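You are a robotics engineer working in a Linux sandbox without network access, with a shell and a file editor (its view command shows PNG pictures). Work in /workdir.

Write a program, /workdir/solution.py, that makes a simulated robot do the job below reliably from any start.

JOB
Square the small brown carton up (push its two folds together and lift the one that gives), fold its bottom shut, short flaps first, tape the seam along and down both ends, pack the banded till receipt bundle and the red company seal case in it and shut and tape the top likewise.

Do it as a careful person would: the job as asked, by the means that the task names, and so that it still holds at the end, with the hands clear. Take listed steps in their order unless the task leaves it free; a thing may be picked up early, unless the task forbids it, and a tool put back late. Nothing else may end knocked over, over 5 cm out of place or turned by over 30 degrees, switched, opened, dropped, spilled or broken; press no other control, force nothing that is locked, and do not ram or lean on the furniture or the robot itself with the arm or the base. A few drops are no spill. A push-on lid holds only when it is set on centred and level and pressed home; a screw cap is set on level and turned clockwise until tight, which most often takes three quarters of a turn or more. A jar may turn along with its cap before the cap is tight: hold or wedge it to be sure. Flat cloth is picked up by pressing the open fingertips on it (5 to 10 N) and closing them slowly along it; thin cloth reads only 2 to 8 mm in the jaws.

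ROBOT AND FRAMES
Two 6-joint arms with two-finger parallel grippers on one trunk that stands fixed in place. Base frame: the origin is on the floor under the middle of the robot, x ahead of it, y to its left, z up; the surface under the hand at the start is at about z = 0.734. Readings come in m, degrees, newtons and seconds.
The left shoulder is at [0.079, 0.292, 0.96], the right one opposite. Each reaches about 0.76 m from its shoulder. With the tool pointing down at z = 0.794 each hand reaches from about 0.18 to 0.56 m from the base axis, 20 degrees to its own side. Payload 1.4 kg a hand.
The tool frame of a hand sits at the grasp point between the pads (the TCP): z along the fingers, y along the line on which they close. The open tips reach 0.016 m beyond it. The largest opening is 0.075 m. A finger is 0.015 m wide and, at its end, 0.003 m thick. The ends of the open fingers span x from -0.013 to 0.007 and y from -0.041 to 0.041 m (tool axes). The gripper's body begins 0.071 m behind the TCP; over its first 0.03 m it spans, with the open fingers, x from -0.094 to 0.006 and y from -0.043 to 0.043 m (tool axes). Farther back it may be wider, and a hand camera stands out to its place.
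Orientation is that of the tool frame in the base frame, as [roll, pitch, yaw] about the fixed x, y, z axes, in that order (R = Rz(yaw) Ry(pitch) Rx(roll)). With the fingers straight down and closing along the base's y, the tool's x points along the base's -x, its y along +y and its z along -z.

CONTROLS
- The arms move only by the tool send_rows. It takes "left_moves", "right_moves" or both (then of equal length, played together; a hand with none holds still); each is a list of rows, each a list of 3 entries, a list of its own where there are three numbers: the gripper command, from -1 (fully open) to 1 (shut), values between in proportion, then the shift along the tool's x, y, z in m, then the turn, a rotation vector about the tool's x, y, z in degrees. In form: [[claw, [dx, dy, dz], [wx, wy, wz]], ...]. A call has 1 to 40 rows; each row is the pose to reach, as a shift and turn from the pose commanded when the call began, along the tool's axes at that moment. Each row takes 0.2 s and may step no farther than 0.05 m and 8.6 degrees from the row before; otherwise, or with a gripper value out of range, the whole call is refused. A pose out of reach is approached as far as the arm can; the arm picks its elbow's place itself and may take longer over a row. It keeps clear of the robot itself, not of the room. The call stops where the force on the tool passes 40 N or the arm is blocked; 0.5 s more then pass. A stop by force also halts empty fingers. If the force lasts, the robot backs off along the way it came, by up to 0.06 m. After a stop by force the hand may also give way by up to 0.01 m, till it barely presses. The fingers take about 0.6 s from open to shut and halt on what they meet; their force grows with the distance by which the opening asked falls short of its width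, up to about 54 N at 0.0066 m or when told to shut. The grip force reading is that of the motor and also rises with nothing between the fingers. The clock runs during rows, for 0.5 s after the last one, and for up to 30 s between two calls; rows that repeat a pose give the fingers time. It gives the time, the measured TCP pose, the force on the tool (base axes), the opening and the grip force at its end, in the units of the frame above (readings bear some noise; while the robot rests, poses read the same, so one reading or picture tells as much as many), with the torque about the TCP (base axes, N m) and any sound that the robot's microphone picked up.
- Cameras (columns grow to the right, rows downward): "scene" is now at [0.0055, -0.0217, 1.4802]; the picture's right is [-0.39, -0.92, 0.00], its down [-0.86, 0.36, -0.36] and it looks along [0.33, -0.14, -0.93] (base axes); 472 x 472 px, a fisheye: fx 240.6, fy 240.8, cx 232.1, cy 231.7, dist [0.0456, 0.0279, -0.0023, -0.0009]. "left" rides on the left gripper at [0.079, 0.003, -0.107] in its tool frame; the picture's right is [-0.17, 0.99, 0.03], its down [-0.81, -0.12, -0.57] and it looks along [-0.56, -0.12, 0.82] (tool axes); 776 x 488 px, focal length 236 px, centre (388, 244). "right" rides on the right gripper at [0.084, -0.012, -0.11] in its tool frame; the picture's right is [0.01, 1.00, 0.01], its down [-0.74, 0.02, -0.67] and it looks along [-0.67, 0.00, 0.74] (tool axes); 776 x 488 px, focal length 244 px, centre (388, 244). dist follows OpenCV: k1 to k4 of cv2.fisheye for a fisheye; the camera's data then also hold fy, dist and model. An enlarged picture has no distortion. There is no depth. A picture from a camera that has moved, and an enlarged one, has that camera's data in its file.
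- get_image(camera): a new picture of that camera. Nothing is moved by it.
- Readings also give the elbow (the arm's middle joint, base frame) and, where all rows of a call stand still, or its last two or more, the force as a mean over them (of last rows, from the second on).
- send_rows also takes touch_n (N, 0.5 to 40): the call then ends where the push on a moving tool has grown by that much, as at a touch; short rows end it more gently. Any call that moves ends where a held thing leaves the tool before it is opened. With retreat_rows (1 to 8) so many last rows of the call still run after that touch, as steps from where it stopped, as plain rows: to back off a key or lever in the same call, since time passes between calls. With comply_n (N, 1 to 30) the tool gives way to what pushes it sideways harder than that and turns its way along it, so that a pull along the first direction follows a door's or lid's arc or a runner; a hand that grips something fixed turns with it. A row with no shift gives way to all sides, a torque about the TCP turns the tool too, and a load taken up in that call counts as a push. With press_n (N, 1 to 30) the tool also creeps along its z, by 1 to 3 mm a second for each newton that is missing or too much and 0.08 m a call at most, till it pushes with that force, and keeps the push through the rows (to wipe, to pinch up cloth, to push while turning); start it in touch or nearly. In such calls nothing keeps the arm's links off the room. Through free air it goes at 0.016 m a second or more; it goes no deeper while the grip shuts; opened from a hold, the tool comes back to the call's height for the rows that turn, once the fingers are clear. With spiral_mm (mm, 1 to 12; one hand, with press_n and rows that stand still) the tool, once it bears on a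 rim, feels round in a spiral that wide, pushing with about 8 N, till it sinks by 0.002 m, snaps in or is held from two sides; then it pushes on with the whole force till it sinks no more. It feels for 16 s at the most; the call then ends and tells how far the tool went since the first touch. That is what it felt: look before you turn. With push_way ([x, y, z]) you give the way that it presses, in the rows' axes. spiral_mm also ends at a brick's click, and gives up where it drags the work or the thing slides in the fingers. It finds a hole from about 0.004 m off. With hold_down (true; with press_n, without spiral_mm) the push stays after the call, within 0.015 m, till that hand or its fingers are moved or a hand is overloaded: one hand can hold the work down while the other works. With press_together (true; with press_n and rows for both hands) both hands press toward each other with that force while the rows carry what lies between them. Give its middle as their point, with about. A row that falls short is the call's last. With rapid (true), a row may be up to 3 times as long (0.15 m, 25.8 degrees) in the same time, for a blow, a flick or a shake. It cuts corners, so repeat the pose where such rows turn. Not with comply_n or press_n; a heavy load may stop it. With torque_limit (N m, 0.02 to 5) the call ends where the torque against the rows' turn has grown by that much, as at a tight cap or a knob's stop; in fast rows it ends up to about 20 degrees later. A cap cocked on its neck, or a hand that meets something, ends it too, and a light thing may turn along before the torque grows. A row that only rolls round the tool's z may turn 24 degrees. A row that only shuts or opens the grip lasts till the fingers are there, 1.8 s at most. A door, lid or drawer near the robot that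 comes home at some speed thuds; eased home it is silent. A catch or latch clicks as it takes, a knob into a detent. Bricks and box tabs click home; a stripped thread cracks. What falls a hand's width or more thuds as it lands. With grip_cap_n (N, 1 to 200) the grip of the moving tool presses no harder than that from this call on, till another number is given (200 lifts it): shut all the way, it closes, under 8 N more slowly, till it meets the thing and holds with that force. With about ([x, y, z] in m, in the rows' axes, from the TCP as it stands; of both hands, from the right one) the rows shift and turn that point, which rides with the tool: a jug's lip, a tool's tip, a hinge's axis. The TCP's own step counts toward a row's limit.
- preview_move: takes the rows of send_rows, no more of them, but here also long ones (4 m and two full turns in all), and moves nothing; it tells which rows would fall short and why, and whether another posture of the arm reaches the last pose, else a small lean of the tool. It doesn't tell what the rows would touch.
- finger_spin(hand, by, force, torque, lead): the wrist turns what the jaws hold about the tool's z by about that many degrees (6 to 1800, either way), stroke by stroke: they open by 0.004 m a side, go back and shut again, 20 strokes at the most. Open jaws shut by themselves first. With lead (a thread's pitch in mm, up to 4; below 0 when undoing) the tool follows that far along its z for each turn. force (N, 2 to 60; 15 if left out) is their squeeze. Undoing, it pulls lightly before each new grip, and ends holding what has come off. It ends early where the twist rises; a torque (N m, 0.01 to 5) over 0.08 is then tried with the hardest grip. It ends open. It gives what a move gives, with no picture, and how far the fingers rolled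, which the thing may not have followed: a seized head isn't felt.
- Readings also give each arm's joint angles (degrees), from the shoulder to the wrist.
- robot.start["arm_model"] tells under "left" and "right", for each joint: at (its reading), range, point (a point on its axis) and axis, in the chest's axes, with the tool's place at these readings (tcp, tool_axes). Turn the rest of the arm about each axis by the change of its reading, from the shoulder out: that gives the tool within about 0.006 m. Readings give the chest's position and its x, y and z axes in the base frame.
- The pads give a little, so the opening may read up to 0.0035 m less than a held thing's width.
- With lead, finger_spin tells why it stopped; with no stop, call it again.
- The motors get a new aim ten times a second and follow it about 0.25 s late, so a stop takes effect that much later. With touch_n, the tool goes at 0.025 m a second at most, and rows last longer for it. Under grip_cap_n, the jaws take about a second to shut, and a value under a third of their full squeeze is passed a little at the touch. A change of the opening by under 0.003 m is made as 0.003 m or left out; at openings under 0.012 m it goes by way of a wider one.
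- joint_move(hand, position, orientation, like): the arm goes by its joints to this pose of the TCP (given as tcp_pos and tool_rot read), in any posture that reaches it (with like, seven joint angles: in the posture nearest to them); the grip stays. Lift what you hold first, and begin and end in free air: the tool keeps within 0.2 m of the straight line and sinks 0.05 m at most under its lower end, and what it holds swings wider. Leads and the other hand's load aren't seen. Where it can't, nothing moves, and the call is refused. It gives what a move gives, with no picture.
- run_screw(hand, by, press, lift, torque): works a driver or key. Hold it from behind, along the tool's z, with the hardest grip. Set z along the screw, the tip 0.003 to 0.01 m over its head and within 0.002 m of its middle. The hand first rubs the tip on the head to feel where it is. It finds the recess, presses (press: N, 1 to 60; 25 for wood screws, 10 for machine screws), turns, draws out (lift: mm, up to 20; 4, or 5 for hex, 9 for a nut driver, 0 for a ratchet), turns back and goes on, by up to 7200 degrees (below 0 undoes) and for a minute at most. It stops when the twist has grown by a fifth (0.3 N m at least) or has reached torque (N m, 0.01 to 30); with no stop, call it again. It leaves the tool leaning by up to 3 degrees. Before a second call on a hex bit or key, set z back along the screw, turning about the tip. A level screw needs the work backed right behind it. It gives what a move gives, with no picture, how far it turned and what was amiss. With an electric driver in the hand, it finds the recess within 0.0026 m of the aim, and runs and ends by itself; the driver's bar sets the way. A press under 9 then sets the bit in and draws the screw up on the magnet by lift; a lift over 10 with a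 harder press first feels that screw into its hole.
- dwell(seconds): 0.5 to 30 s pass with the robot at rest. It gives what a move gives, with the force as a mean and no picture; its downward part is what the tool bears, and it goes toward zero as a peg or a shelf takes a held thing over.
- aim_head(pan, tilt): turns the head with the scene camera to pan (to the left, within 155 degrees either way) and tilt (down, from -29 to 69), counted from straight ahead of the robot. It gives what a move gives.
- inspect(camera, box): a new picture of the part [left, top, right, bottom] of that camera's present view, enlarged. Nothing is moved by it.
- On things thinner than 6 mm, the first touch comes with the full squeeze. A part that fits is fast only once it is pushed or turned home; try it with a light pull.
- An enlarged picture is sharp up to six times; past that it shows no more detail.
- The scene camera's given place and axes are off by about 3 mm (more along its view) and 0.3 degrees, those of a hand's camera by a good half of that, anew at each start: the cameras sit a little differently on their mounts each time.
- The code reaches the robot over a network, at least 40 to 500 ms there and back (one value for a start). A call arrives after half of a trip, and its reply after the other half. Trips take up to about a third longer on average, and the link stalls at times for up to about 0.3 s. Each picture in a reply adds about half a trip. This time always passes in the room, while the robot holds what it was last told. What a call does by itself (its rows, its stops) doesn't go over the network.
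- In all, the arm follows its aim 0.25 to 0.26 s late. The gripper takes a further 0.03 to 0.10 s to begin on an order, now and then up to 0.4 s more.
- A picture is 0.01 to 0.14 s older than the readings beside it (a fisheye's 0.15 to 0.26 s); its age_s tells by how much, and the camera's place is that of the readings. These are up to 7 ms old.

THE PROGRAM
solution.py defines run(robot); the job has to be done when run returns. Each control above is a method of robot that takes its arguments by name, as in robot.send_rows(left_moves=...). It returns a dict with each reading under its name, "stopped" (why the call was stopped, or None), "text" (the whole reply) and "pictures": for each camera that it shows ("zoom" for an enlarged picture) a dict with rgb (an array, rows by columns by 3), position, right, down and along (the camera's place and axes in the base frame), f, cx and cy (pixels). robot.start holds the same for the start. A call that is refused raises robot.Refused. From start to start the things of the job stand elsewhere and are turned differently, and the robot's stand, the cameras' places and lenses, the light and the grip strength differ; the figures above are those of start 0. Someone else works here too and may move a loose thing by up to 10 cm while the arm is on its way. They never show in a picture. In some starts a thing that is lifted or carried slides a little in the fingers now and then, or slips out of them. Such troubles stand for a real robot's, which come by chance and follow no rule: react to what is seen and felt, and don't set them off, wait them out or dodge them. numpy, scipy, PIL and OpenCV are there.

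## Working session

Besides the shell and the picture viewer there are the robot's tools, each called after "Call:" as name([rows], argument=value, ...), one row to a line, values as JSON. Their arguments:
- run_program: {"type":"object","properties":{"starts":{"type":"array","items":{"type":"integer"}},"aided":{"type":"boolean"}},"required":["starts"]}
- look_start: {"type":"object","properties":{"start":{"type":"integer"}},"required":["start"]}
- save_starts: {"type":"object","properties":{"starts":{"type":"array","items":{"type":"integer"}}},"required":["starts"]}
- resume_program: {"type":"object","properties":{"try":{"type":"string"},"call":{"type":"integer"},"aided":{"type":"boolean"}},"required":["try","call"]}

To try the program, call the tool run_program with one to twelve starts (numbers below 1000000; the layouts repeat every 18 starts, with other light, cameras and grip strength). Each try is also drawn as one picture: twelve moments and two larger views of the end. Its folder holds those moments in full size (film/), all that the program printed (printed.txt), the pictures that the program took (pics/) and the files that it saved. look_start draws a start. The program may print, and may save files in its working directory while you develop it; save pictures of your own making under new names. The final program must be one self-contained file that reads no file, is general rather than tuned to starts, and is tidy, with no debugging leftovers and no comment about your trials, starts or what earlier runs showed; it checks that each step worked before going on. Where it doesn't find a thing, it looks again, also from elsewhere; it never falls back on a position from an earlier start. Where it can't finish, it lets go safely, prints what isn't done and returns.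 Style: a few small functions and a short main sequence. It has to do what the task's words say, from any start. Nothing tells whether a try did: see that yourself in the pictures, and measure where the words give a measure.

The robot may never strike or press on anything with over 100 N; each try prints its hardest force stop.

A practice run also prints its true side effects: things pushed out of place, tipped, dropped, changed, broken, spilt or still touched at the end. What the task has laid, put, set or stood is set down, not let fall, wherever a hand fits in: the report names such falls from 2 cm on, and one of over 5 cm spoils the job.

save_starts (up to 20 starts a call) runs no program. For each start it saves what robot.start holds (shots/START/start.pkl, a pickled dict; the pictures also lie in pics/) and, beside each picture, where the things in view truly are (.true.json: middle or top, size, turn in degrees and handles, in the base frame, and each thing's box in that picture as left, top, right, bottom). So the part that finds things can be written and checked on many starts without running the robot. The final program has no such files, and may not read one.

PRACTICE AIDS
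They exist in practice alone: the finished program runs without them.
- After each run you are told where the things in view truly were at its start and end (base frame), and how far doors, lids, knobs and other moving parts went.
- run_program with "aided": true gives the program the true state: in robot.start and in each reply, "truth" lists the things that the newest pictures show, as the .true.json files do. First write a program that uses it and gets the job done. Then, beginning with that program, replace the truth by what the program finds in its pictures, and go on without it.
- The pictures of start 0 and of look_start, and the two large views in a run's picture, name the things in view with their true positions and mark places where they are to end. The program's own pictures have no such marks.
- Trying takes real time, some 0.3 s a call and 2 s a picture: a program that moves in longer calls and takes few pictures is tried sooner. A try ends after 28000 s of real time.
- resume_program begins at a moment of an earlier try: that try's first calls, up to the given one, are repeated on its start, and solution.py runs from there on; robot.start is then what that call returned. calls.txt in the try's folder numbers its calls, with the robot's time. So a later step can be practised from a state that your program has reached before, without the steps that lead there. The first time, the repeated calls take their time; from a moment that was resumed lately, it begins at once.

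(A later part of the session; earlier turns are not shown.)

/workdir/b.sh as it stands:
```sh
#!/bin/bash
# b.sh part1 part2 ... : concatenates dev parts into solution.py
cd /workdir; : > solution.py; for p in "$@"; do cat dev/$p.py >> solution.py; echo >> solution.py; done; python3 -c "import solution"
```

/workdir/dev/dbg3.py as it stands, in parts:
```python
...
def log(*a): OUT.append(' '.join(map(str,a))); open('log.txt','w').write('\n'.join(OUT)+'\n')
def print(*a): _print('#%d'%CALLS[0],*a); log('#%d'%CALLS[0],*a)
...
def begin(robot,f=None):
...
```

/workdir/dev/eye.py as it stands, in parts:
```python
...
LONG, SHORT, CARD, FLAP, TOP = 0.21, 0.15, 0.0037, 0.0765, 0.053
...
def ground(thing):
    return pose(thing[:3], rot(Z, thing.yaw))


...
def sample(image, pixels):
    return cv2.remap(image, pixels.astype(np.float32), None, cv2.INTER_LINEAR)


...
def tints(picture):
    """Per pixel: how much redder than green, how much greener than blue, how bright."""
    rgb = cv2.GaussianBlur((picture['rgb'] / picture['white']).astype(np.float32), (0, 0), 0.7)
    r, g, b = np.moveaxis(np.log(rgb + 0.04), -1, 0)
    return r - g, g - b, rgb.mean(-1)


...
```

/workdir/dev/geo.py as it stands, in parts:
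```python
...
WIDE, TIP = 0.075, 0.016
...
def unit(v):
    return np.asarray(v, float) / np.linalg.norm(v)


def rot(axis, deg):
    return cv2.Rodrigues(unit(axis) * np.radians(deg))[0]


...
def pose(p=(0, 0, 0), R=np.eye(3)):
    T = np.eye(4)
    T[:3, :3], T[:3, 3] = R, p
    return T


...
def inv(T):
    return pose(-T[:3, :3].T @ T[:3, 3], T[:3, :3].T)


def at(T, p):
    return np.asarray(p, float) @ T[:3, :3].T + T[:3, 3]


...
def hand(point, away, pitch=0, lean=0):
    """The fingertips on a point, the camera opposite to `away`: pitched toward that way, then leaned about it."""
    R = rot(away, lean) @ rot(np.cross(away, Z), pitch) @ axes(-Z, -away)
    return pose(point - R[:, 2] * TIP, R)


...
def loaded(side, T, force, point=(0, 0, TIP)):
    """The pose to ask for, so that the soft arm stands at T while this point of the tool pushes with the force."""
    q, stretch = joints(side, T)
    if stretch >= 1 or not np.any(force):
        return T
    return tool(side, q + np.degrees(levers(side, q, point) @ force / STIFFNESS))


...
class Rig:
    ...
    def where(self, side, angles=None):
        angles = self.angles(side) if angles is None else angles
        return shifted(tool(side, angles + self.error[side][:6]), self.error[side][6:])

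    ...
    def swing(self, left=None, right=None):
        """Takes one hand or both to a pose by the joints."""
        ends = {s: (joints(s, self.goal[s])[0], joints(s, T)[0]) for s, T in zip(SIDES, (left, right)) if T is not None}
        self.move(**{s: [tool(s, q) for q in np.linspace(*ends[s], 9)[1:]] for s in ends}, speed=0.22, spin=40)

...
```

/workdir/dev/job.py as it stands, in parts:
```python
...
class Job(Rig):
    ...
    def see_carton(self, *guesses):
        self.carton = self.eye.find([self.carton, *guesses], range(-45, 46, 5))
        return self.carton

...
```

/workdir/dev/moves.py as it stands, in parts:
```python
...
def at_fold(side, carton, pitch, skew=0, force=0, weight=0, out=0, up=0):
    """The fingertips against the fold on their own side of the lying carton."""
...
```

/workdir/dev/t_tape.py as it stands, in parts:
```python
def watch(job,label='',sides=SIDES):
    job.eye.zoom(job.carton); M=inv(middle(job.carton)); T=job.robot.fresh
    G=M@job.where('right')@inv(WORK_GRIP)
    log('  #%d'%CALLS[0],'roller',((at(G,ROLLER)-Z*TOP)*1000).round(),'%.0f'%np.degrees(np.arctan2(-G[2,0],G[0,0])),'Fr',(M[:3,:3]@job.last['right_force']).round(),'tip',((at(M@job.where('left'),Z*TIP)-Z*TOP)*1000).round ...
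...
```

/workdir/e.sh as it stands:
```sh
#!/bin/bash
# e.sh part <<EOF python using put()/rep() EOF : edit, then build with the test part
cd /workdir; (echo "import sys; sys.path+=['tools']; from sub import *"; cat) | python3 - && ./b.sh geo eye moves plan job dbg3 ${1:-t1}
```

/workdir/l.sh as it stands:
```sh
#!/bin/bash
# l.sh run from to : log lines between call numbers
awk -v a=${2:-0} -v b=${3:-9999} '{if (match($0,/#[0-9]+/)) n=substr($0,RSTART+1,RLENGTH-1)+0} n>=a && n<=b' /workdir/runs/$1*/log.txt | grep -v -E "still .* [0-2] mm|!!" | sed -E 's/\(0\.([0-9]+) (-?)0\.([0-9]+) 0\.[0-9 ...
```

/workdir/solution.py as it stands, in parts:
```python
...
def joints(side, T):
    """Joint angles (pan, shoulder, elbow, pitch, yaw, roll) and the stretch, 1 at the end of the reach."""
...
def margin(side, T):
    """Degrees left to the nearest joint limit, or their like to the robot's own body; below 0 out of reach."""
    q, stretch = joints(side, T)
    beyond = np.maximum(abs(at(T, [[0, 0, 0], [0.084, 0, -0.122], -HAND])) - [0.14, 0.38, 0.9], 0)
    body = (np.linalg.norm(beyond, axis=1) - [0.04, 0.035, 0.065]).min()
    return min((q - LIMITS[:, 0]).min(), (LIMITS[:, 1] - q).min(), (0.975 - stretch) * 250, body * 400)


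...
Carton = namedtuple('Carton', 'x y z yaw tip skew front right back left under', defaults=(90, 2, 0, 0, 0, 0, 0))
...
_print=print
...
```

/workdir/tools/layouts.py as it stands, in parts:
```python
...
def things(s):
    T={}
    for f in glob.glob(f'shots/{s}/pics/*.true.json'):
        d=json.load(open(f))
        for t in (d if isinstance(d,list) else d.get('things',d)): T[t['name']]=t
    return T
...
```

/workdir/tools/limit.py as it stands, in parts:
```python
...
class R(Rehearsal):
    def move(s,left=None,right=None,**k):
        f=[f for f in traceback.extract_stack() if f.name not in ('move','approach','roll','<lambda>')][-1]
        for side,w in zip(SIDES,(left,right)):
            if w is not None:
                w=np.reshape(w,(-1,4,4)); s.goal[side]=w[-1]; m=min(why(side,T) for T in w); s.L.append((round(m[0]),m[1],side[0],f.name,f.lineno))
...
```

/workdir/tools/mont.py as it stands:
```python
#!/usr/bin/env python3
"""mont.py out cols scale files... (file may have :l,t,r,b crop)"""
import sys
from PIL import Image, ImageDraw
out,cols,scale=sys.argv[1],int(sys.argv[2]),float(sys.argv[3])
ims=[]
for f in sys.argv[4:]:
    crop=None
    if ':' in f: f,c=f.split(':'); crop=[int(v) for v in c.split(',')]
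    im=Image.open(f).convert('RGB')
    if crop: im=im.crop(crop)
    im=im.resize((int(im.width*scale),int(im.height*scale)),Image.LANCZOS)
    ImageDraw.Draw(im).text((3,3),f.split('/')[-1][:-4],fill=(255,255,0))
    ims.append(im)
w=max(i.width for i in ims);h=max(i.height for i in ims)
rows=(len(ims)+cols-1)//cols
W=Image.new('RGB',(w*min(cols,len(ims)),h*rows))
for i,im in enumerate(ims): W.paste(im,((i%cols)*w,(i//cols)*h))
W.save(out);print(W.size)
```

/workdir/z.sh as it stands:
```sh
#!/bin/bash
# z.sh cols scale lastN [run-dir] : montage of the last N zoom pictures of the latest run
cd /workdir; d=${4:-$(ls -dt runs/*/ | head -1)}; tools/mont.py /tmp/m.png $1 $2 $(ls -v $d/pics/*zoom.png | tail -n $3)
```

```bash
cd /workdir && cat tools/tips.py; ./l.sh 076_start12 82 100; python3 tools/tips.py 076_start12 88 97 .448 -.104 .735 -97; echo; python3 tools/tips.py 078_start12 88 97 .448 -.104 .735 -97; for s in 1 2 3 4; do ./l.sh 078_start$s 82 110 | head -12; done
```

```text
import sys; sys.path[:0]=['/workdir','/workdir/tools']
from solution import *
from solution import _print
# tips.py run from to x y z yaw : fingertips in that frame, with force from joint deflection
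J=pickle.load(open(glob.glob('runs/%s*/J.pkl'%sys.argv[1])[0],'rb')); x,y,z,yaw=map(float,sys.argv[4:8]); R=rot(Z,yaw); M=inv(pose([x,y,z],R))
for n,s,b,c,r,lead,st,F,op,goal,wh in J:
    if int(sys.argv[2])<=n<=int(sys.argv[3]):
        L=levers(s,r,Z*TIP)@R; tau=STIFFNESS*np.radians(c+SAG-r)
        fr=STIFFNESS*np.radians(LAG); mv=np.clip((r-b)/.3,-1,1); tau2=tau-fr*mv; w=1/(fr*(1-.7*abs(mv)))
        f=np.linalg.lstsq(L*w[:,None],tau2*w,rcond=None)[0]
        _print(n,s[0],st[-2],'q',r.round().astype(int),'tip',(at(M@wh,Z*TIP)*1000).round(1),'goal',(at(M@goal,Z*TIP)*1000).round().astype(int),'z',(M@wh)[:3,2].round(2),'F',f.round().astype(int),'op%.1f'%(op*1e3))
 #82 see 0.82 (439 -582 40) | ([0.446, -0.584, 0.765], 39.0, 0)
=== #82 t=155 1 square_up
 #83 see 1.00 (391 -075 -90 90 2 0 0 0 0 0) | 
 #88 see 1.00 (434 -097 -97 90 2 0 0 0 0 0) | 
 #98 see 0.70 (435 -112 -98 90 64 0 0 0 0 0) | 
=== #98 t=200 2 stand
 #99 see 0.75 (435 -112 -98 90 64 0 0 0 0 0) | 
89 l swing q [-13  48  76  48 -35 -10] tip [-201.6  -15.5   80.6] goal [-203  -14   83] z [ 0.57 -0.01 -0.82] F [-1  0  2] op0.0
89 r swing q [-19  45  93  56  47 -19] tip [193.  -18.1  81.8] goal [193 -16  85] z [-0.78 -0.   -0.62] F [1 1 2] op4.4
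91 l square q [-13  56  80  37 -35 -10] tip [-200.3  -15.3   12.2] goal [-203  -14   13] z [ 0.57 -0.   -0.82] F [-1  0  1] op0.0
91 r square q [-19  54  94  46  47 -19] tip [193.1 -16.4  13.7] goal [193 -16  15] z [-0.78  0.01 -0.62] F [2 0 2] op4.4
92 l square q [-16  57  80  35 -35 -13] tip [-183.5  -18.5   -0.6] goal [-143  -23   17] z [ 0.57 -0.01 -0.82] F [9 0 3] op0.0
92 r square q [-17  55  96  41  47 -15] tip [175.8 -20.    2.6] goal [148 -25  16] z [-0.78 -0.01 -0.62] F [-8  0  1] op4.0
93 l square q [-17  57  79  34 -35 -14] tip [-174.9  -14.6    2.6] goal [-125  -23   26] z [ 0.57 -0.   -0.82] F [11  0  2] op0.0
93 r square q [-17  48  97  47  48 -15] tip [174.9 -19.4  47.8] goal [144 -25  68] z [-0.78 -0.01 -0.62] F [-9  0  0] op4.0
94 l square q [-17  57  79  34 -35 -14] tip [-174.4  -14.3    3.4] goal [-117  -25   30] z [ 0.58 -0.   -0.82] F [14  0  1] op0.0
94 r square q [-17  48  97  47  48 -15] tip [174.2 -19.9  48.3] goal [138 -26  70] z [-0.78 -0.01 -0.62] F [-13  -1  -1] op4.0
95 l square q [-16  62  81  22 -51 -19] tip [-137.5  -13.3   -0.9] goal [-125  -19    6] z [ 0.78  0.   -0.62] F [ 5 -1 -2] op0.0
95 r square q [  9  32 104  25  46  25] tip [  3.2 -22.2 124.3] goal [  1 -20 119] z [-0.77 -0.02 -0.64] F [-3  1 -4] op4.8
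96 l square q [-12  52  78  44 -41 -10] tip [-194.9  -13.4   60.5] goal [-195  -14   63] z [ 0.65 -0.01 -0.76] F [0 0 0] op0.0
96 r square q [-16  32  88  69  48 -13] tip [167.3 -15.4 186. ] goal [167 -16 188] z [-0.79  0.01 -0.62] F [ 2 -1  0] op4.4
97 l swing q [ 62 -13 101  78   0  -1] tip [-554.8 -349.2  288.7] goal [-556 -348  285] z [-0.18  0.07 -0.98] F [ 0  0 -2] op0.0
97 r swing q [-70 -13 101  78  -2   2] tip [ 436.2 -262.   288.5] goal [ 438 -261  285] z [ 0.17  0.09 -0.98] F [ 0  0 -2] op4.4

89 l swing q [-14  51  70  51 -35 -11] tip [-194.5   -0.7   84.1] goal [-197    1   84] z [ 0.56 -0.   -0.83] F [-2  0  2] op0.0
89 r swing q [-20  48  87  59  47 -19] tip [199.3  -1.4  83.2] goal [199  -1  86] z [-0.78  0.   -0.62] F [1 0 1] op4.4
91 l square q [-14  59  72  42 -35 -11] tip [-193.6   -1.1   14.4] goal [-197    1   14] z [ 0.57 -0.01 -0.82] F [0 0 0] op0.0
91 r square q [-20  57  88  50  47 -19] tip [198.6  -2.7  14.6] goal [199  -1  16] z [-0.78  0.   -0.62] F [2 1 2] op4.4
92 l square q [-15  61  73  39 -35 -13] tip [-184.6   -3.2   -2.2] goal [-144  -14   -6] z [ 0.56 -0.02 -0.83] F [12  0 -5] op0.0
92 r square q [-17  58  90  45  48 -16] tip [174.6  -7.8   4.3] goal [152 -10  17] z [-0.79 -0.02 -0.61] F [-5  0  3] op4.4
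93 l square q [-21  62  73  34 -41 -16] tip [-127.2  -13.9    3.8] goal [-127  -15    1] z [ 0.65 -0.05 -0.76] F [-1  0  1] op0.0
93 r square q [-14  51  92  53  54 -14] tip [147.  -14.2  63.1] goal [148 -10  68] z [-0.85 -0.05 -0.53] F [2 1 1] op4.4
94 l square q [-17  65  75  26 -51 -19] tip [-128.9   -2.7   -1.6] goal [-123   -8   -9] z [ 0.78 -0.01 -0.62] F [ 5 -1 -4] op0.0
94 r square q [ 8 35 99 28 46 23] tip [  6.5  -4.2 119. ] goal [  6  -5 119] z [-0.76 -0.01 -0.65] F [-1  0 -1] op4.4
95 l square q [-13  55  72  46 -40 -11] tip [-186.8    2.1   61.2] goal [-189    1   64] z [ 0.64 -0.   -0.77] F [-1  0  1] op0.0
95 r square q [-17  36  82  71  48 -13] tip [172.4   0.6 186.4] goal [173  -1 189] z [-0.79  0.01 -0.62] F [ 2 -1  0] op4.4
96 l swing q [ 62 -13 101  78  -1  -1] tip [-553.8 -350.   288.2] goal [-556 -348  285] z [-0.17  0.07 -0.98] F [ 0  0 -1] op0.0
96 r swing q [-70 -12 100  78  -2   1] tip [ 437.4 -262.   290. ] goal [ 438 -261  285] z [ 0.17  0.09 -0.98] F [ 0  0 -4] op4.4
 #82 see 0.93 (394 -703 9) | ([0.394, -0.704, 0.756], 9.0, 0)
=== #82 t=152 1 square_up
 #83 see 1.00 (540 -292 -94 90 2 0 0 0 0 0) | 
 #89 see 1.00 (490 -205 -88 90 2 0 0 0 0 0) | 
 #94 see 1.00 (474 -181 -87 90 3 0 0 0 0 0) | 
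#97 heard thud, thud
 #99 see 0.00 (474 -181 -87 90 60 0 0 0 0 0) | 
 #102 see 0.13 (640 -163 -93 90 52 0 0 0 0 0) | 
 #107 see 0.20 (318 142 -90 90 2 0 0 0 0 0) | 
 #82 see 0.82 (437 -580 40) | ([0.444, -0.583, 0.765], 39.0, 0)
=== #82 t=155 1 square_up
 #83 see 1.00 (392 -075 -90 90 2 0 0 0 0 0) | 
 #83 see 0.86 (436 -623 30) | ([0.441, -0.624, 0.761], 29.0, 0)
=== #83 t=157 1 square_up
 #84 see 0.74 (287 -231 -108 90 2 0 0 0 0 0) | BW=178 [ 0.291 -0.228 0.738] y-108.0 t0
 #91 see 0.74 (287 -231 -107 90 2 0 0 0 0 0) | BW=178 [ 0.291 -0.229 0.738] y-107.0 t0
 #98 see 0.76 (287 -231 -106 90 2 0 0 0 0 0) | BW=178 [ 0.291 -0.229 0.738] y-106.0 t0
 #105 see 0.77 (287 -231 -106 90 2 0 0 0 0 0) | BW=178 [ 0.291 -0.229 0.738] y-106.0 t0
 #82 see 0.77 (438 -624 30) | ([0.44, -0.622, 0.751], 30.0, 0)
=== #82 t=185 1 square_up
 #83 see 1.00 (475 -141 -75 90 2 0 0 0 0 0) | 
 #88 see 0.97 (455 -162 -94 90 2 0 0 0 0 0) | 
 #99 see 0.87 (458 -168 -100 90 57 0 0 0 0 0) | 
=== #99 t=233 2 stand
 #100 see 0.91 (458 -168 -100 90 57 0 0 0 0 0) | 
 #110 see 0.86 (451 -174 -46 0 52 -1 -0 -7 1 0) | 
=== #110 t=262 3 make_true
 #84 see 0.86 (394 -661 20) | ([0.4, -0.659, 0.769], 19.0, 0)
=== #84 t=177 1 square_up
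 #85 see 1.00 (378 -254 -82 90 2 0 0 0 0 0) | BW=178 [ 0.384 -0.249 0.746] y-82.0 t0
 #90 see 1.00 (435 -225 -101 90 2 0 0 0 0 0) | 
 #95 see 1.00 (452 -222 -88 90 2 0 0 0 0 0) | 
 #106 see 0.71 (454 -228 -94 90 58 0 0 0 0 0) | BW=123 [ 0.459 -0.224 0.807] y-94.0 t0
=== #106 t=241 2 stand
 #107 see 0.73 (454 -228 -94 90 58 0 0 0 0 0) | BW=123 [ 0.459 -0.224 0.807] y-94.0 t0
 #109 still 0.31 45 mm 0
```

```bash
cd /workdir && cat > dev/t_sq.py <<'E'
def run(robot):
    job=begin(robot,'078_start4/S84.pkl'); CALLS[0]=95; c=job.see_carton(job.lying); G=ground(c)
    W=0.03
    def L(skew=0,force=0,weight=0,out=0,up=0): return at_fold('left',c,0,skew,force,weight,out,up)
    def R(skew=0,force=0,weight=0,out=0,up=0):
        d=X*LONG+rot(Y,-skew)@X*(SHORT-0.005); p=X*(skew/2400-.18)+d+[out,0,0.002+up]
        T=hand(p,Y,0,52)@pose(Y*W/2)
        if at(T,[0,-W/2,TIP])[2]>at(T,[0,W/2,TIP])[2]: print('wrong finger')
        return loaded('right',G@T,G[:3,:3]@(-unit(d)*force)-Z*weight,[0,-W/2,TIP])
    def go(*a,speed=.04):
        job.move(L(*a),R(*a),speed=speed); watch(job,str(a))
        l,r=at(inv(G)@job.where('left'),Z*TIP),at(inv(G)@job.where('right'),[0,-W/2,TIP]); log('      ',(l*1000).round(1),(r*1000).round(1),round(np.linalg.norm(l-r)*1000,1))
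    job.jaws.update(left=0,right=W)
    job.swing(L(0,0,0,.02,.08),R(0,0,0,.02,.08))
    job.move(L(0,0,0,.02,.01),R(0,0,0,.02,.01),speed=.1)
    for a in ((0,0,3,.02),(0,0,3),(0,4,3),(12,4),(12,8),(12,11),(16,13),(20,15),(20,17),(20,19)): go(*a)
E
./e.sh t_sq <<'E'
rep('job','yellow = sample(tints(picture)[1], project','yellow = sample(np.add(*tints(picture)[:2]), project','max(0) > 0.12','max(0) > 0.1')
E
```

```text
(no output)
```

Call:
resume_program(try="078_start4", call=95, aided=true)

```text
start 4: the program crashed; ended at 213 s after 4 calls; force stops 0; side effects: none; picture: runs/079_start4/film.png
truly, at the start (base frame, m): small brown carton middle [0.373, -0.175, 0.742], turned -82.0 degrees; banded till receipt bundle middle [0.345, 0.079, 0.764], turned 97.0 degrees; small brown carton inside top [0.329, -0.182, 0.818], turned -82.0 degrees; red company seal case middle [0.454, 0.082, 0.757], turned -131.0 degrees; small brown carton left bottom flap middle [0.285, -0.157, 0.748], turned to 0.0 degrees (shut 90.0, open 0.0); small brown carton left wall middle [0.369, -0.146, 0.748], turned to 2.0 degrees (shut 90.0, open 0.0); small brown carton front bottom flap middle [0.285, -0.188, 0.742], turned to 0.0 degrees (shut 90.0, open 0.0); small brown carton back wall middle [0.394, -0.324, 0.751], turned to 178.0 degrees (shut 90.0, open 0.0); small brown carton back bottom flap middle [0.306, -0.336, 0.751], turned to 0.0 degrees (shut 90.0, open 0.0); small brown carton left top flap middle [0.453, -0.134, 0.748], turned to 0.0 degrees (shut 90.0, open 0.0); small brown carton front top flap middle [0.461, -0.163, 0.742], turned to 0.0 degrees (shut 90.0, open 0.0); small brown carton back top flap middle [0.482, -0.311,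 0.751], turned to 0.0 degrees (shut 90.0, open 0.0); outgoing goods tray middle [0.393, 0.135, 0.746], turned -87.0 degrees; carton leaflet middle [0.715, -0.232, 0.873], turned -86.0 degrees; red tape gun middle [0.458, -0.557, 0.769], turned -27.0 degrees
truly, at the end (base frame, m): small brown carton middle [0.454, -0.142, 0.742], turned -87.0 degrees; banded till receipt bundle middle [0.345, 0.079, 0.764], turned 97.0 degrees; small brown carton inside top [0.409, -0.144, 0.818], turned -87.0 degrees; red company seal case middle [0.454, 0.082, 0.757], turned -131.0 degrees; red tape gun middle [0.4, -0.659, 0.769], turned 19.0 degrees; small brown carton back bottom flap middle [0.372, -0.295, 0.751], turned to 0.0 degrees (shut 90.0, open 0.0)
truly, parts that move: small brown carton left bottom flap turns from 90 (shut) to 0 (open) degrees: 0 at the start, 0 to 0 on the way, 0 at the end; small brown carton left wall turns from 90 (shut) to 0 (open) degrees: 2 at the start, 2 to 2 on the way, 2 at the end; small brown carton front bottom flap turns from 90 (shut) to 0 (open) degrees: 0 at the start, 0 to 0 on the way, 0 at the end; small brown carton back wall turns from 90 (shut) to 0 (open) degrees: 178 at the start, 178 to 178 on the way, 178 at the end; small brown carton back bottom flap turns from 90 (shut) to 0 (open) degrees: 0 at the start, 0 to 0 on the way, 0 at the end; small brown carton left top flap turns from 90 (shut) to 0 (open) degrees: 0 at the start, 0 to 0 on the way, 0 at the end; small brown carton front top flap turns from 90 (shut) to 0 (open) degrees: 0 at the start, 0 to 0 on the way, 0 at the end; small brown carton back top flap turns from 90 (shut) to 0 (open) degrees: 0 at the start, 0 to 0 on the way, 0 at the end
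Traceback (most recent call last):
  File "solution.py", line 1417, in run
    job.swing(L(0,0,0,.02,.08),R(0,0,0,.02,.08))
    ~~~~~~~~~^^^^^^^^^^^^^^^^^^^^^^^^^^^^^^^^^^^
  File "solution.py", line 243, in swing
    self.move(**{s: [tool(s, q) for q in np.linspace(*ends[s], 9)[1:]] for s in ends}, speed=0.22, spin=40)
    ~~~~~~~~~^^^^^^^^^^^^^^^^^^^^^^^^^^^^^^^^^^^^^^^^^^^^^^^^^^^^^^^^^^^^^^^^^^^^^^^^^^^^^^^^^^^^^^^^^^^^^^
  File "solution.py", line 228, in move
    raise Trouble('a place is out of reach')
<run_path>.Trouble: a place is out of reach
```

```bash
cd /workdir && ./l.sh 079; ./z.sh 3 0.7 6
```

```text
 #96 see 1.00 (452 -222 -88 90 2 0 0 0 0 0) | 
(660, 330)
```

```bash
cd /workdir && sed -i "s/return at_fold('left',c,0,/return at_fold('left',c,pl,/; s/    W=0.03/    W=0.03; pl=easiest_of('left',range(0,31,5),lambda p:[at_fold('left',c,p,*s) for s in [(0,0,0,.015,.08),(20,16),[120]]]); log(pl)/" dev/t_sq.py && ./b.sh geo eye moves plan job dbg3 t_sq
```

```text
(no output)
```

Call:
resume_program(try="078_start4", call=95, aided=true)

```text
start 4: the program crashed; ended at 213 s after 4 calls; force stops 0; side effects: none; picture: runs/080_start4/film.png
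truly, at the start (base frame, m): small brown carton middle [0.373, -0.175, 0.742], turned -82.0 degrees; banded till receipt bundle middle [0.345, 0.079, 0.764], turned 97.0 degrees; small brown carton inside top [0.329, -0.182, 0.818], turned -82.0 degrees; red company seal case middle [0.454, 0.082, 0.757], turned -131.0 degrees; small brown carton left bottom flap middle [0.285, -0.157, 0.748], turned to 0.0 degrees (shut 90.0, open 0.0); small brown carton left wall middle [0.369, -0.146, 0.748], turned to 2.0 degrees (shut 90.0, open 0.0); small brown carton front bottom flap middle [0.285, -0.188, 0.742], turned to 0.0 degrees (shut 90.0, open 0.0); small brown carton back wall middle [0.394, -0.324, 0.751], turned to 178.0 degrees (shut 90.0, open 0.0); small brown carton back bottom flap middle [0.306, -0.336, 0.751], turned to 0.0 degrees (shut 90.0, open 0.0); small brown carton left top flap middle [0.453, -0.134, 0.748], turned to 0.0 degrees (shut 90.0, open 0.0); small brown carton front top flap middle [0.461, -0.163, 0.742], turned to 0.0 degrees (shut 90.0, open 0.0); small brown carton back top flap middle [0.482, -0.311, 0.751], turned to 0.0 degrees (shut 90.0, open 0.0); outgoing goods tray middle [0.393, 0.135, 0.746], turned -87.0 degrees; carton leaflet middle [0.715, -0.232, 0.873], turned -86.0 degrees; red tape gun middle [0.458, -0.557, 0.769], turned -27.0 degrees
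truly, at the end (base frame, m): small brown carton middle [0.454, -0.142, 0.742], turned -87.0 degrees; banded till receipt bundle middle [0.345, 0.079, 0.764], turned 97.0 degrees; small brown carton inside top [0.409, -0.144, 0.818], turned -87.0 degrees; red company seal case middle [0.454, 0.082, 0.757], turned -131.0 degrees; red tape gun middle [0.4, -0.659, 0.769], turned 19.0 degrees; small brown carton back bottom flap middle [0.372, -0.295, 0.751], turned to 0.0 degrees (shut 90.0, open 0.0)
truly, parts that move: small brown carton left bottom flap turns from 90 (shut) to 0 (open) degrees: 0 at the start, 0 to 0 on the way, 0 at the end; small brown carton left wall turns from 90 (shut) to 0 (open) degrees: 2 at the start, 2 to 2 on the way, 2 at the end; small brown carton front bottom flap turns from 90 (shut) to 0 (open) degrees: 0 at the start, 0 to 0 on the way, 0 at the end; small brown carton back wall turns from 90 (shut) to 0 (open) degrees: 178 at the start, 178 to 178 on the way, 178 at the end; small brown carton back bottom flap turns from 90 (shut) to 0 (open) degrees: 0 at the start, 0 to 0 on the way, 0 at the end; small brown carton left top flap turns from 90 (shut) to 0 (open) degrees: 0 at the start, 0 to 0 on the way, 0 at the end; small brown carton front top flap turns from 90 (shut) to 0 (open) degrees: 0 at the start, 0 to 0 on the way, 0 at the end; small brown carton back top flap turns from 90 (shut) to 0 (open) degrees: 0 at the start, 0 to 0 on the way, 0 at the end
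Traceback (most recent call last):
  File "solution.py", line 1417, in run
    job.swing(L(0,0,0,.02,.08),R(0,0,0,.02,.08))
    ~~~~~~~~~^^^^^^^^^^^^^^^^^^^^^^^^^^^^^^^^^^^
  File "solution.py", line 243, in swing
    self.move(**{s: [tool(s, q) for q in np.linspace(*ends[s], 9)[1:]] for s in ends}, speed=0.22, spin=40)
    ~~~~~~~~~^^^^^^^^^^^^^^^^^^^^^^^^^^^^^^^^^^^^^^^^^^^^^^^^^^^^^^^^^^^^^^^^^^^^^^^^^^^^^^^^^^^^^^^^^^^^^^
  File "solution.py", line 228, in move
    raise Trouble('a place is out of reach')
<run_path>.Trouble: a place is out of reach
```

```bash
cd /workdir && ./l.sh 080; ./z.sh 3 0.7 6
```

```text
 #96 see 1.00 (452 -222 -88 90 2 0 0 0 0 0) | 
0
(660, 330)
```

```bash
cd /workdir && python3 - <<'E'
from solution import *
from solution import _print
c=Carton(.452,-.222,.740,-88); G=ground(c); W=.03
for p in (0,10,20,30):
  for out,up in ((.02,.08),(0,0),(0,.05)):
    T=G@hand(X*(.175+out)+Z*(up+.002),Y,p,52)@pose(Y*W/2)
    _print(p,out,up,joints('right',T)[0].round(),round(margin('right',T)),(at(inv(G)@T,[0,-W/2,TIP])*1000).round(),(at(inv(G)@T,[0,W/2,TIP])*1000).round())
E
```

```text
0 0.02 0.08 [-29.  85.  14. 115.  42. -44.] -27 [195.   0.  82.] [177.   0. 106.]
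0 0 0 [-27.  93.  14. 105.  43. -42.] -17 [175.   0.   2.] [157.   0.  26.]
0 0 0.05 [-27.  88.  14. 110.  43. -42.] -22 [175.   0.  52.] [157.   0.  76.]
10 0.02 0.08 [-31.  70.  41.  94.  48. -40.] -6 [195.   0.  82.] [177.   0. 106.]
10 0 0 [-29.  73.  53.  76.  49. -37.] 8 [175.   0.   2.] [157.   0.  26.]
10 0 0.05 [-29.  68.  53.  82.  49. -37.] 6 [175.   0.  52.] [157.   0.  76.]
20 0.02 0.08 [-34.  57.  66.  72.  53. -33.] 16 [195.   0.  82.] [177.   0. 106.]
20 0 0 [-32.  63.  75.  55.  54. -30.] 28 [175.   0.   2.] [157.   0.  26.]
20 0 0.05 [-32.  56.  74.  61.  54. -30.] 27 [175.   0.  52.] [157.   0.  76.]
30 0.02 0.08 [-36.  47.  85.  50.  58. -24.] 30 [195.   0.  82.] [177.   0. 106.]
30 0 0 [-33.  55.  93.  31.  58. -20.] 30 [175.   0.   2.] [157.   0.  26.]
30 0 0.05 [-33.  48.  93.  39.  58. -20.] 30 [175.   0.  52.] [157.   0.  76.]
```

```bash
cd /workdir && sed -i "s/T=hand(p,Y,0,52)/T=hand(p+[.002,0,.002],Y,20,52)/" dev/t_sq.py && ./b.sh geo eye moves plan job dbg3 t_sq
```

```text
(no output)
```

Call:
resume_program(try="078_start4", call=95, aided=true)

```text
start 4: the program ran to its end; ended at 239 s after 26 calls; force stops 0; side effects: returns left is still touched; returns right is still touched; returns back is still touched; picture: runs/081_start4/film.png
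truly, at the start (base frame, m): small brown carton middle [0.373, -0.175, 0.742], turned -82.0 degrees; banded till receipt bundle middle [0.345, 0.079, 0.764], turned 97.0 degrees; small brown carton inside top [0.329, -0.182, 0.818], turned -82.0 degrees; red company seal case middle [0.454, 0.082, 0.757], turned -131.0 degrees; small brown carton left bottom flap middle [0.285, -0.157, 0.748], turned to 0.0 degrees (shut 90.0, open 0.0); small brown carton left wall middle [0.369, -0.146, 0.748], turned to 2.0 degrees (shut 90.0, open 0.0); small brown carton front bottom flap middle [0.285, -0.188, 0.742], turned to 0.0 degrees (shut 90.0, open 0.0); small brown carton back wall middle [0.394, -0.324, 0.751], turned to 178.0 degrees (shut 90.0, open 0.0); small brown carton back bottom flap middle [0.306, -0.336, 0.751], turned to 0.0 degrees (shut 90.0, open 0.0); small brown carton left top flap middle [0.453, -0.134, 0.748], turned to 0.0 degrees (shut 90.0, open 0.0); small brown carton front top flap middle [0.461, -0.163, 0.742], turned to 0.0 degrees (shut 90.0, open 0.0); small brown carton back top flap middle [0.482, -0.311, 0.751], turned to 0.0 degrees (shut 90.0, open 0.0); outgoing goods tray middle [0.393, 0.135, 0.746], turned -87.0 degrees; carton leaflet middle [0.715, -0.232, 0.873], turned -86.0 degrees; red tape gun middle [0.458, -0.557, 0.769], turned -27.0 degrees
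truly, at the end (base frame, m): small brown carton middle [0.445, -0.169, 0.769], turned -90.0 degrees; banded till receipt bundle middle [0.345, 0.079, 0.764], turned 97.0 degrees; small brown carton inside top [0.4, -0.149, 0.843], turned -90.0 degrees; red company seal case middle [0.454, 0.082, 0.757], turned -131.0 degrees; small brown carton right wall middle [0.446, -0.342, 0.818], turned to 2.0 degrees (shut 90.0, open 0.0); small brown carton back wall middle [0.446, -0.311, 0.817], turned to 178.0 degrees (shut 90.0, open 0.0); small brown carton right bottom flap middle [0.361, -0.343, 0.818], turned to 0.0 degrees (shut 90.0, open 0.0); small brown carton left wall middle [0.445, -0.138, 0.767], turned to 2.0 degrees (shut 90.0, open 0.0); small brown carton back bottom flap middle [0.357, -0.312, 0.817], turned to 0.0 degrees (shut 90.0, open 0.0); small brown carton back top flap middle [0.535, -0.31, 0.817], turned to 0.0 degrees (shut 90.0, open 0.0); small brown carton left bottom flap middle [0.36, -0.139, 0.767], turned to 0.0 degrees (shut 90.0, open 0.0); small brown carton left top flap middle [0.529, -0.137, 0.767], turned to 0.0 degrees (shut 90.0, open 0.0); small brown carton front bottom flap middle [0.356, -0.169, 0.769], turned to 0.0 degrees (shut 90.0, open 0.0); small brown carton front top flap middle [0.534, -0.168, 0.769], turned to 0.1 degrees (shut 90.0, open 0.0); outgoing goods tray middle [0.393, 0.135, 0.746], turned -87.0 degrees; carton leaflet middle [0.715, -0.232, 0.873], turned -86.0 degrees
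truly, parts that move: small brown carton left bottom flap turns from 90 (shut) to 0 (open) degrees: 0 at the start, 0 to 0 on the way, 0 at the end; small brown carton left wall turns from 90 (shut) to 0 (open) degrees: 2 at the start, 2 to 2 on the way, 2 at the end; small brown carton front bottom flap turns from 90 (shut) to 0 (open) degrees: 0 at the start, 0 to 0 on the way, 0 at the end; small brown carton back wall turns from 90 (shut) to 0 (open) degrees: 178 at the start, 178 to 178 on the way, 178 at the end; small brown carton back bottom flap turns from 90 (shut) to 0 (open) degrees: 0 at the start, 0 to 0 on the way, 0 at the end; small brown carton left top flap turns from 90 (shut) to 0 (open) degrees: 0 at the start, 0 to 0 on the way, 0 at the end; small brown carton front top flap turns from 90 (shut) to 0 (open) degrees: 0 at the start, 0 to 0.1 on the way, 0.1 at the end; small brown carton back top flap turns from 90 (shut) to 0 (open) degrees: 0 at the start, 0 to 0 on the way, 0 at the end
```

```bash
cd /workdir && ./l.sh 081; ./z.sh 3 0.7 6
```

```text
 #96 see 1.00 (452 -222 -88 90 2 0 0 0 0 0) | 
0
 #100 (0, 0, 3, 0.02) l e[ 1 -8 11] F[ 0 -1 7] r e[ 2 1 10] F[-4 3 6] op 0.0 29.5 LW=2 [ 0.458 -0.216 0.746] y-87.0 t0
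 [-206.5 -7.3 -6.4] [200.1 -0.8 1.2] 406.8
 #102 (0, 0, 3) l e[-1 8 13] F[-10 11 9] r e[ 5 -13 10] F[ 5 -11 1] op 0.0 29.8 LW=2 [ 0.458 -0.216 0.746] y-87.0 t0
 [-203.1 -8.7 -6. ] [194.8 1.4 2.1] 398.2
 #104 (0, 4, 3) l e[ 4 15 11] F[-9 12 11] r e[ 4 -4 6] F[ 0 -1 2] op 0.0 29.8 LW=2 [ 0.455 -0.204 0.746] y-88.0 t0
 [-195.5 -5. -5.2] [166.5 -4.6 3.4] 362.1
 #106 (12, 4) l e[ 2 9 -3] F[-2 4 -2] r e[ 3 -6 -7] F[ 1 -2 -4] op 0.0 30.1 LW=2 [ 0.458 -0.223 0.768] y-88.0 t5
 [-172.1 0.8 3.5] [167.6 -1.6 31.7] 340.9
 #108 (12, 8) l e[ 1 11 -3] F[-4 7 -1] r e[ 2 -9 -6] F[ 6 -9 -1] op 0.0 30.4 LW=2 [ 0.454 -0.234 0.78 ] y-88.0 t8
 [-159.2 -3.2 7.6] [153.5 -8.1 36.7] 314.0
 #110 (12, 11) l e[ 4 18 -5] F[-3 7 1] r e[ 1 -12 -6] F[ 2 -6 1] op 0.0 30.1 LW=2 [ 0.452 -0.238 0.785] y-89.0 t9
 [-155.9 -2. 9.2] [143.8 -12.6 41.2] 301.6
 #112 (16, 13) l e[ 4 19 -7] F[-7 10 2] r e[ 1 -11 -6] F[ 6 -11 -4] op 0.0 30.1 LW=2 [ 0.451 -0.242 0.792] y-89.0 t11
 [-148.9 -4.1 8.7] [135.3 -14. 52.4] 287.7
 #114 (20, 15) l e[ 2 27 -19] F[-10 13 2] r e[ 0 -14 -7] F[ 4 -11 -3] op 0.0 30.1 LW=2 [ 0.447 -0.24 0.792] y-89.0 t14
 [-148.5 -8.3 -0.8] [129.7 -18.2 62.3] 285.4
 #116 (20, 17) l e[ 3 33 -21] F[-11 15 2] r e[ 1 -20 -8] F[ 4 -13 -2] op 0.0 30.1 LW=2 [ 0.446 -0.24 0.792] y-89.0 t15
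 [-148. -8.5 -1. ] [128.9 -19. 63.5] 284.5
 #118 (20, 19) l e[ 6 39 -24] F[-11 18 3] r e[ 1 -25 -10] F[ -1 -11 0] op 0.0 30.1 LW=2 [ 0.446 -0.24 0.793] y-90.0 t15
 [-147.7 -8.4 -1.5] [126.9 -21.5 64.8] 282.8
(990, 660)
```

View /tmp/m.png

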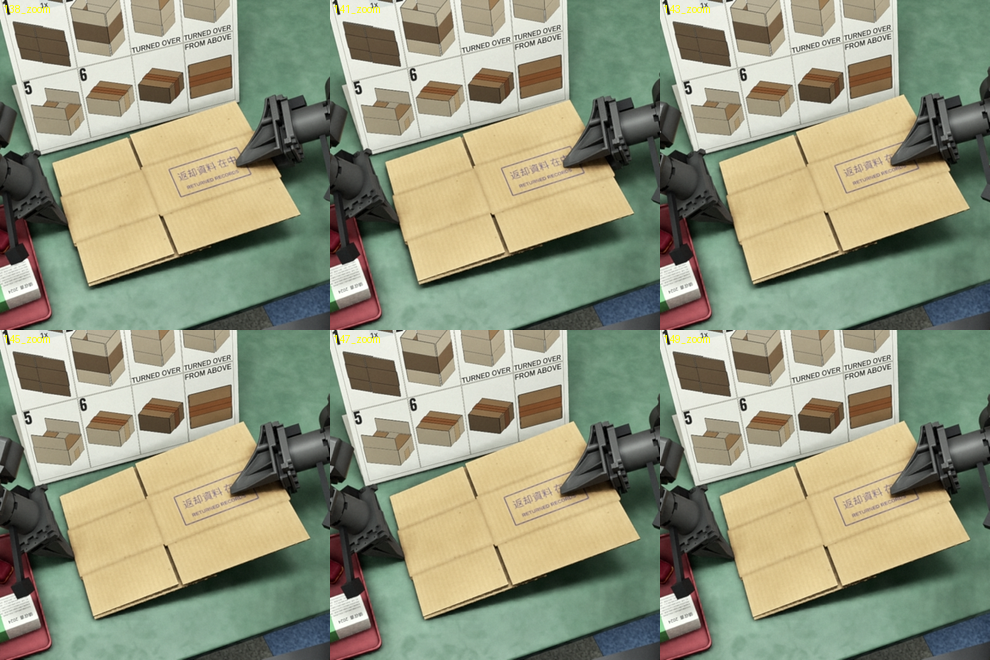

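```bash
cd /workdir && ./l.sh 078_start2 84 92 && grep -m3 '!!' runs/078_start2/log.txt | cut -c1-400; grep -m3 ' place' runs/078_start[123]/log.txt; python3 - <<'E'
import sys; sys.path+=['tools']
from layouts import *
for s in range(18):
    T=things(s); sys.stdout.write('%d %s\n'%(s,[ (type(t).__name__[0],round(t.x,2),round(t.y,2),round(t.yaw)) for t in (T.values() if isinstance(T,dict) else T) if hasattr(t,'yaw')]))
E
```

```text
 #84 see 0.74 (287 -231 -108 90 2 0 0 0 0 0) | BW=178 [ 0.291 -0.228 0.738] y-108.0 t0
 #91 see 0.74 (287 -231 -107 90 2 0 0 0 0 0) | BW=178 [ 0.291 -0.229 0.738] y-107.0 t0
#57   !! ["right hand out of reach, approached as far as the arm can: row 24 (row 24: the arm would meet the robot's body; short by 0.007 m and 6.0 degrees)"] ['look_round:610', 'swing:243', 'move:238']
#87   !! ["right hand out of reach, approached as far as the arm can: row 6 (row 6: the arm would meet the robot's body; short by 0.005 m and 0.0 degrees)"] ['attempt:1092', 'slide:680', 'move:238']
#94   !! ["right hand out of reach, approached as far as the arm can: row 6 (row 6: the arm would meet the robot's body; short by 0.007 m and 0.0 degrees)"] ['attempt:1092', 'slide:680', 'move:238']
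runs/078_start1/log.txt: place -7 (0.350 0.040 0.727 -43)
runs/078_start1/log.txt: place -11 (0.370 0.020 0.727 -70)
runs/078_start1/log.txt: place 7 (0.400 -0.700 0.727 10)
runs/078_start2/log.txt: place -4 (0.410 -0.100 0.730 -49)
runs/078_start2/log.txt: place -2 (0.390 -0.200 0.730 -100)
runs/078_start2/log.txt: place 8 (0.440 -0.620 0.730 30)
runs/078_start3/log.txt: place 1 (0.450 -0.160 0.721 -49)
runs/078_start3/log.txt: place 1 (0.450 -0.160 0.721 -100)
runs/078_start3/log.txt: place 10 (0.440 -0.620 0.721 30)
0 []
1 []
2 []
3 []
4 []
5 []
6 []
7 []
8 []
9 []
10 []
11 []
12 []
13 []
14 []
15 []
16 []
17 []
```

View /workdir/runs/078_start1/film.png

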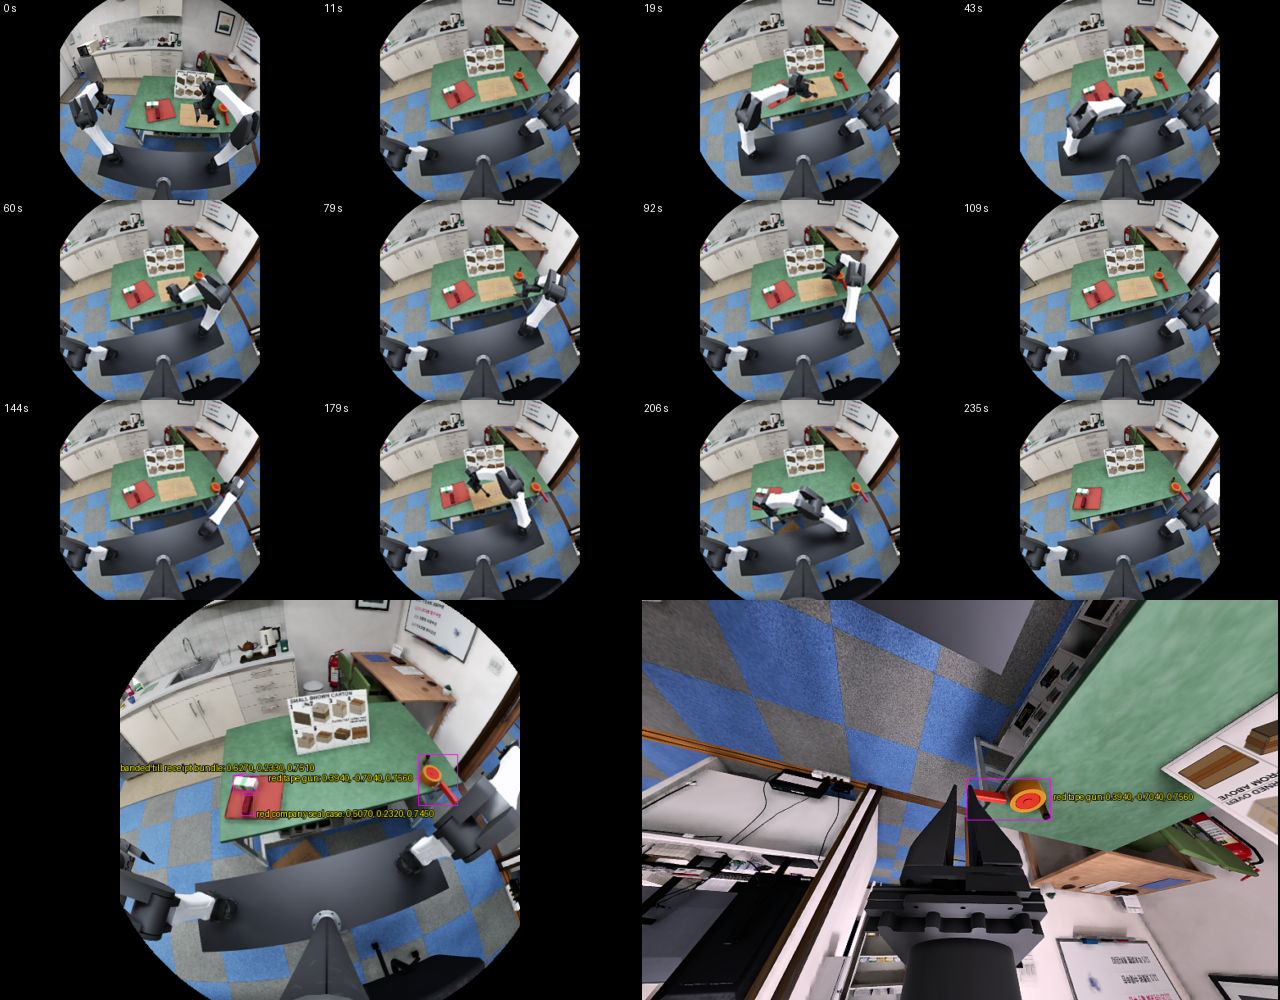

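```bash
cd /workdir && cat tools/layouts.py tools/limit.py tools/replan.py; ls runs/*/P.pkl
```

```text
import json,glob,numpy as np,cv2,sys
sys.path.insert(0,'tools'); from ortho import *
S=.0032
def things(s):
    T={}
    for f in glob.glob(f'shots/{s}/pics/*.true.json'):
        d=json.load(open(f))
        for t in (d if isinstance(d,list) else d.get('things',d)): T[t['name']]=t
    return T
def px(p): return np.stack([(0.55-p[...,1])/S,(0.95-p[...,0])/S],-1).astype(np.int32)
def rect(c,yaw,x0,x1,y0,y1):
    a=np.radians(yaw); R=np.array([[np.cos(a),-np.sin(a)],[np.sin(a),np.cos(a)]])
    return np.array([[x0,y0],[x1,y0],[x1,y1],[x0,y1]])@R.T+c[:2]
if __name__=='__main__':
  ims=[]
  for s in range(18):
    o=ortho(load(f'shots/{s}/pics/000_scene.png'),0.73,s=S); T=things(s); o=(o*.75).astype(np.uint8)
    for x in (.2,.4,.6): cv2.line(o,(0,int((0.95-x)/S)),(500,int((0.95-x)/S)),(200,200,200),1)
    for y in (-0.3,0,0.3): cv2.line(o,(int((0.55-y)/S),0),(int((0.55-y)/S),400),(200,200,200),1)
    for n,t in T.items():
        if n=='small brown carton': r=rect(t['centre'],t['yaw'],-.105,.255,-.125,.125)
        elif 'foot_top_z' in t: a,b=np.array(t['size'][:2])/2; r=rect(t['centre'],t['yaw'],-a,a,-b,b)
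        else: continue
        cv2.polylines(o,[px(r)],True,(255,255,0),1)
    cv2.putText(o,str(s),(5,25),0,0.9,(255,255,0),2); ims.append(o)
  ims+= [ims[0]*0]*2
  cv2.imwrite('/tmp/m.png',np.vstack([np.hstack(ims[i:i+4]) for i in range(0,20,4)])[:,:,::-1])
import sys; sys.path[:0]=['/workdir','/workdir/tools']
from solution import *
from solution import _print
def why(side,T):
    q,st=joints(side,T); beyond = np.maximum(abs(at(T, [[0, 0, 0], [0.084, 0, -0.122], -HAND])) - [0.14, 0.38, 0.9], 0)
    m=np.r_[np.minimum(q-LIMITS[:,0],LIMITS[:,1]-q),(0.975-st)*250,(np.linalg.norm(beyond, axis=1) - [0.04, 0.035, 0.065])*400]
    return m.min(),(['J%d'%i for i in range(1,7)]+['stretch','btcp','bcam','bwrist'])[m.argmin()]
class R(Rehearsal):
    def move(s,left=None,right=None,**k):
        f=[f for f in traceback.extract_stack() if f.name not in ('move','approach','roll','<lambda>')][-1]
        for side,w in zip(SIDES,(left,right)):
            if w is not None:
                w=np.reshape(w,(-1,4,4)); s.goal[side]=w[-1]; m=min(why(side,T) for T in w); s.L.append((round(m[0]),m[1],side[0],f.name,f.lineno))
    swing=move
def limits(fn,*a):
    r=R(-99); r.L=[]; fn(r,*a); seen=set(); o=[]
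    for l in sorted(r.L):
        if l[1:4] not in seen and l[0]<9: seen.add(l[1:4]); o.append('%d %s %s %s:%d'%l)
    return '; '.join(o[:5])
if __name__=='__main__':
    for x,y,yaw in ((.43,-.12,-46),(.45,-.12,-46),(.43,-.14,-49),(.41,-.12,-46),(.43,-.1,-43)):
        p=Carton(x,y,.734,yaw,0,90); _print(x,y,yaw,'plane %.0f'%(300 * at(inv(ground(p)), BASE['left'])[1]),limits(work_standing,p))
    p=Carton(.43,-.12,.734,-46,0,90)
    for x,y,yaw in ((.43,-.12,-100),(.45,-.22,-90),(.41,-.16,-100)): _print(x,y,yaw,limits(work_lying,Carton(x,y,.734,yaw),p))
import sys; sys.path[:0]=['/workdir','/workdir/tools']
import solution
from solution import *
from solution import _print
solution.note=lambda k,*a: _print('  place %.0f'%a[0][0],short(a[0][1][:4])) if k=='place' else None
for f in sys.argv[1:]:
    P=pickle.load(open(f,'rb')); t=time.time(); _print(f,short(P['carton'][:4]),short(P['gun'])); plan(P['p'],Carton(*P['carton']),Gun(*P['gun'])); _print('  %.0f s'%(time.time()-t))
runs/068_start12/P.pkl
runs/068_start4/P.pkl
runs/068_start8/P.pkl
runs/076_start12/P.pkl
runs/076_start4/P.pkl
runs/076_start8/P.pkl
runs/078_start1/P.pkl
runs/078_start12/P.pkl
runs/078_start2/P.pkl
runs/078_start3/P.pkl
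runs/078_start4/P.pkl
```

```bash
cd /workdir && python3 tools/layouts.py && python3 -c "
import cv2; m=cv2.imread('/tmp/m.png'); print(m.shape); cv2.imwrite('/tmp/m.png',cv2.resize(m,None,fx=.85,fy=.85,interpolation=cv2.INTER_AREA))"
```

```text
(1485, 1752, 3)
```

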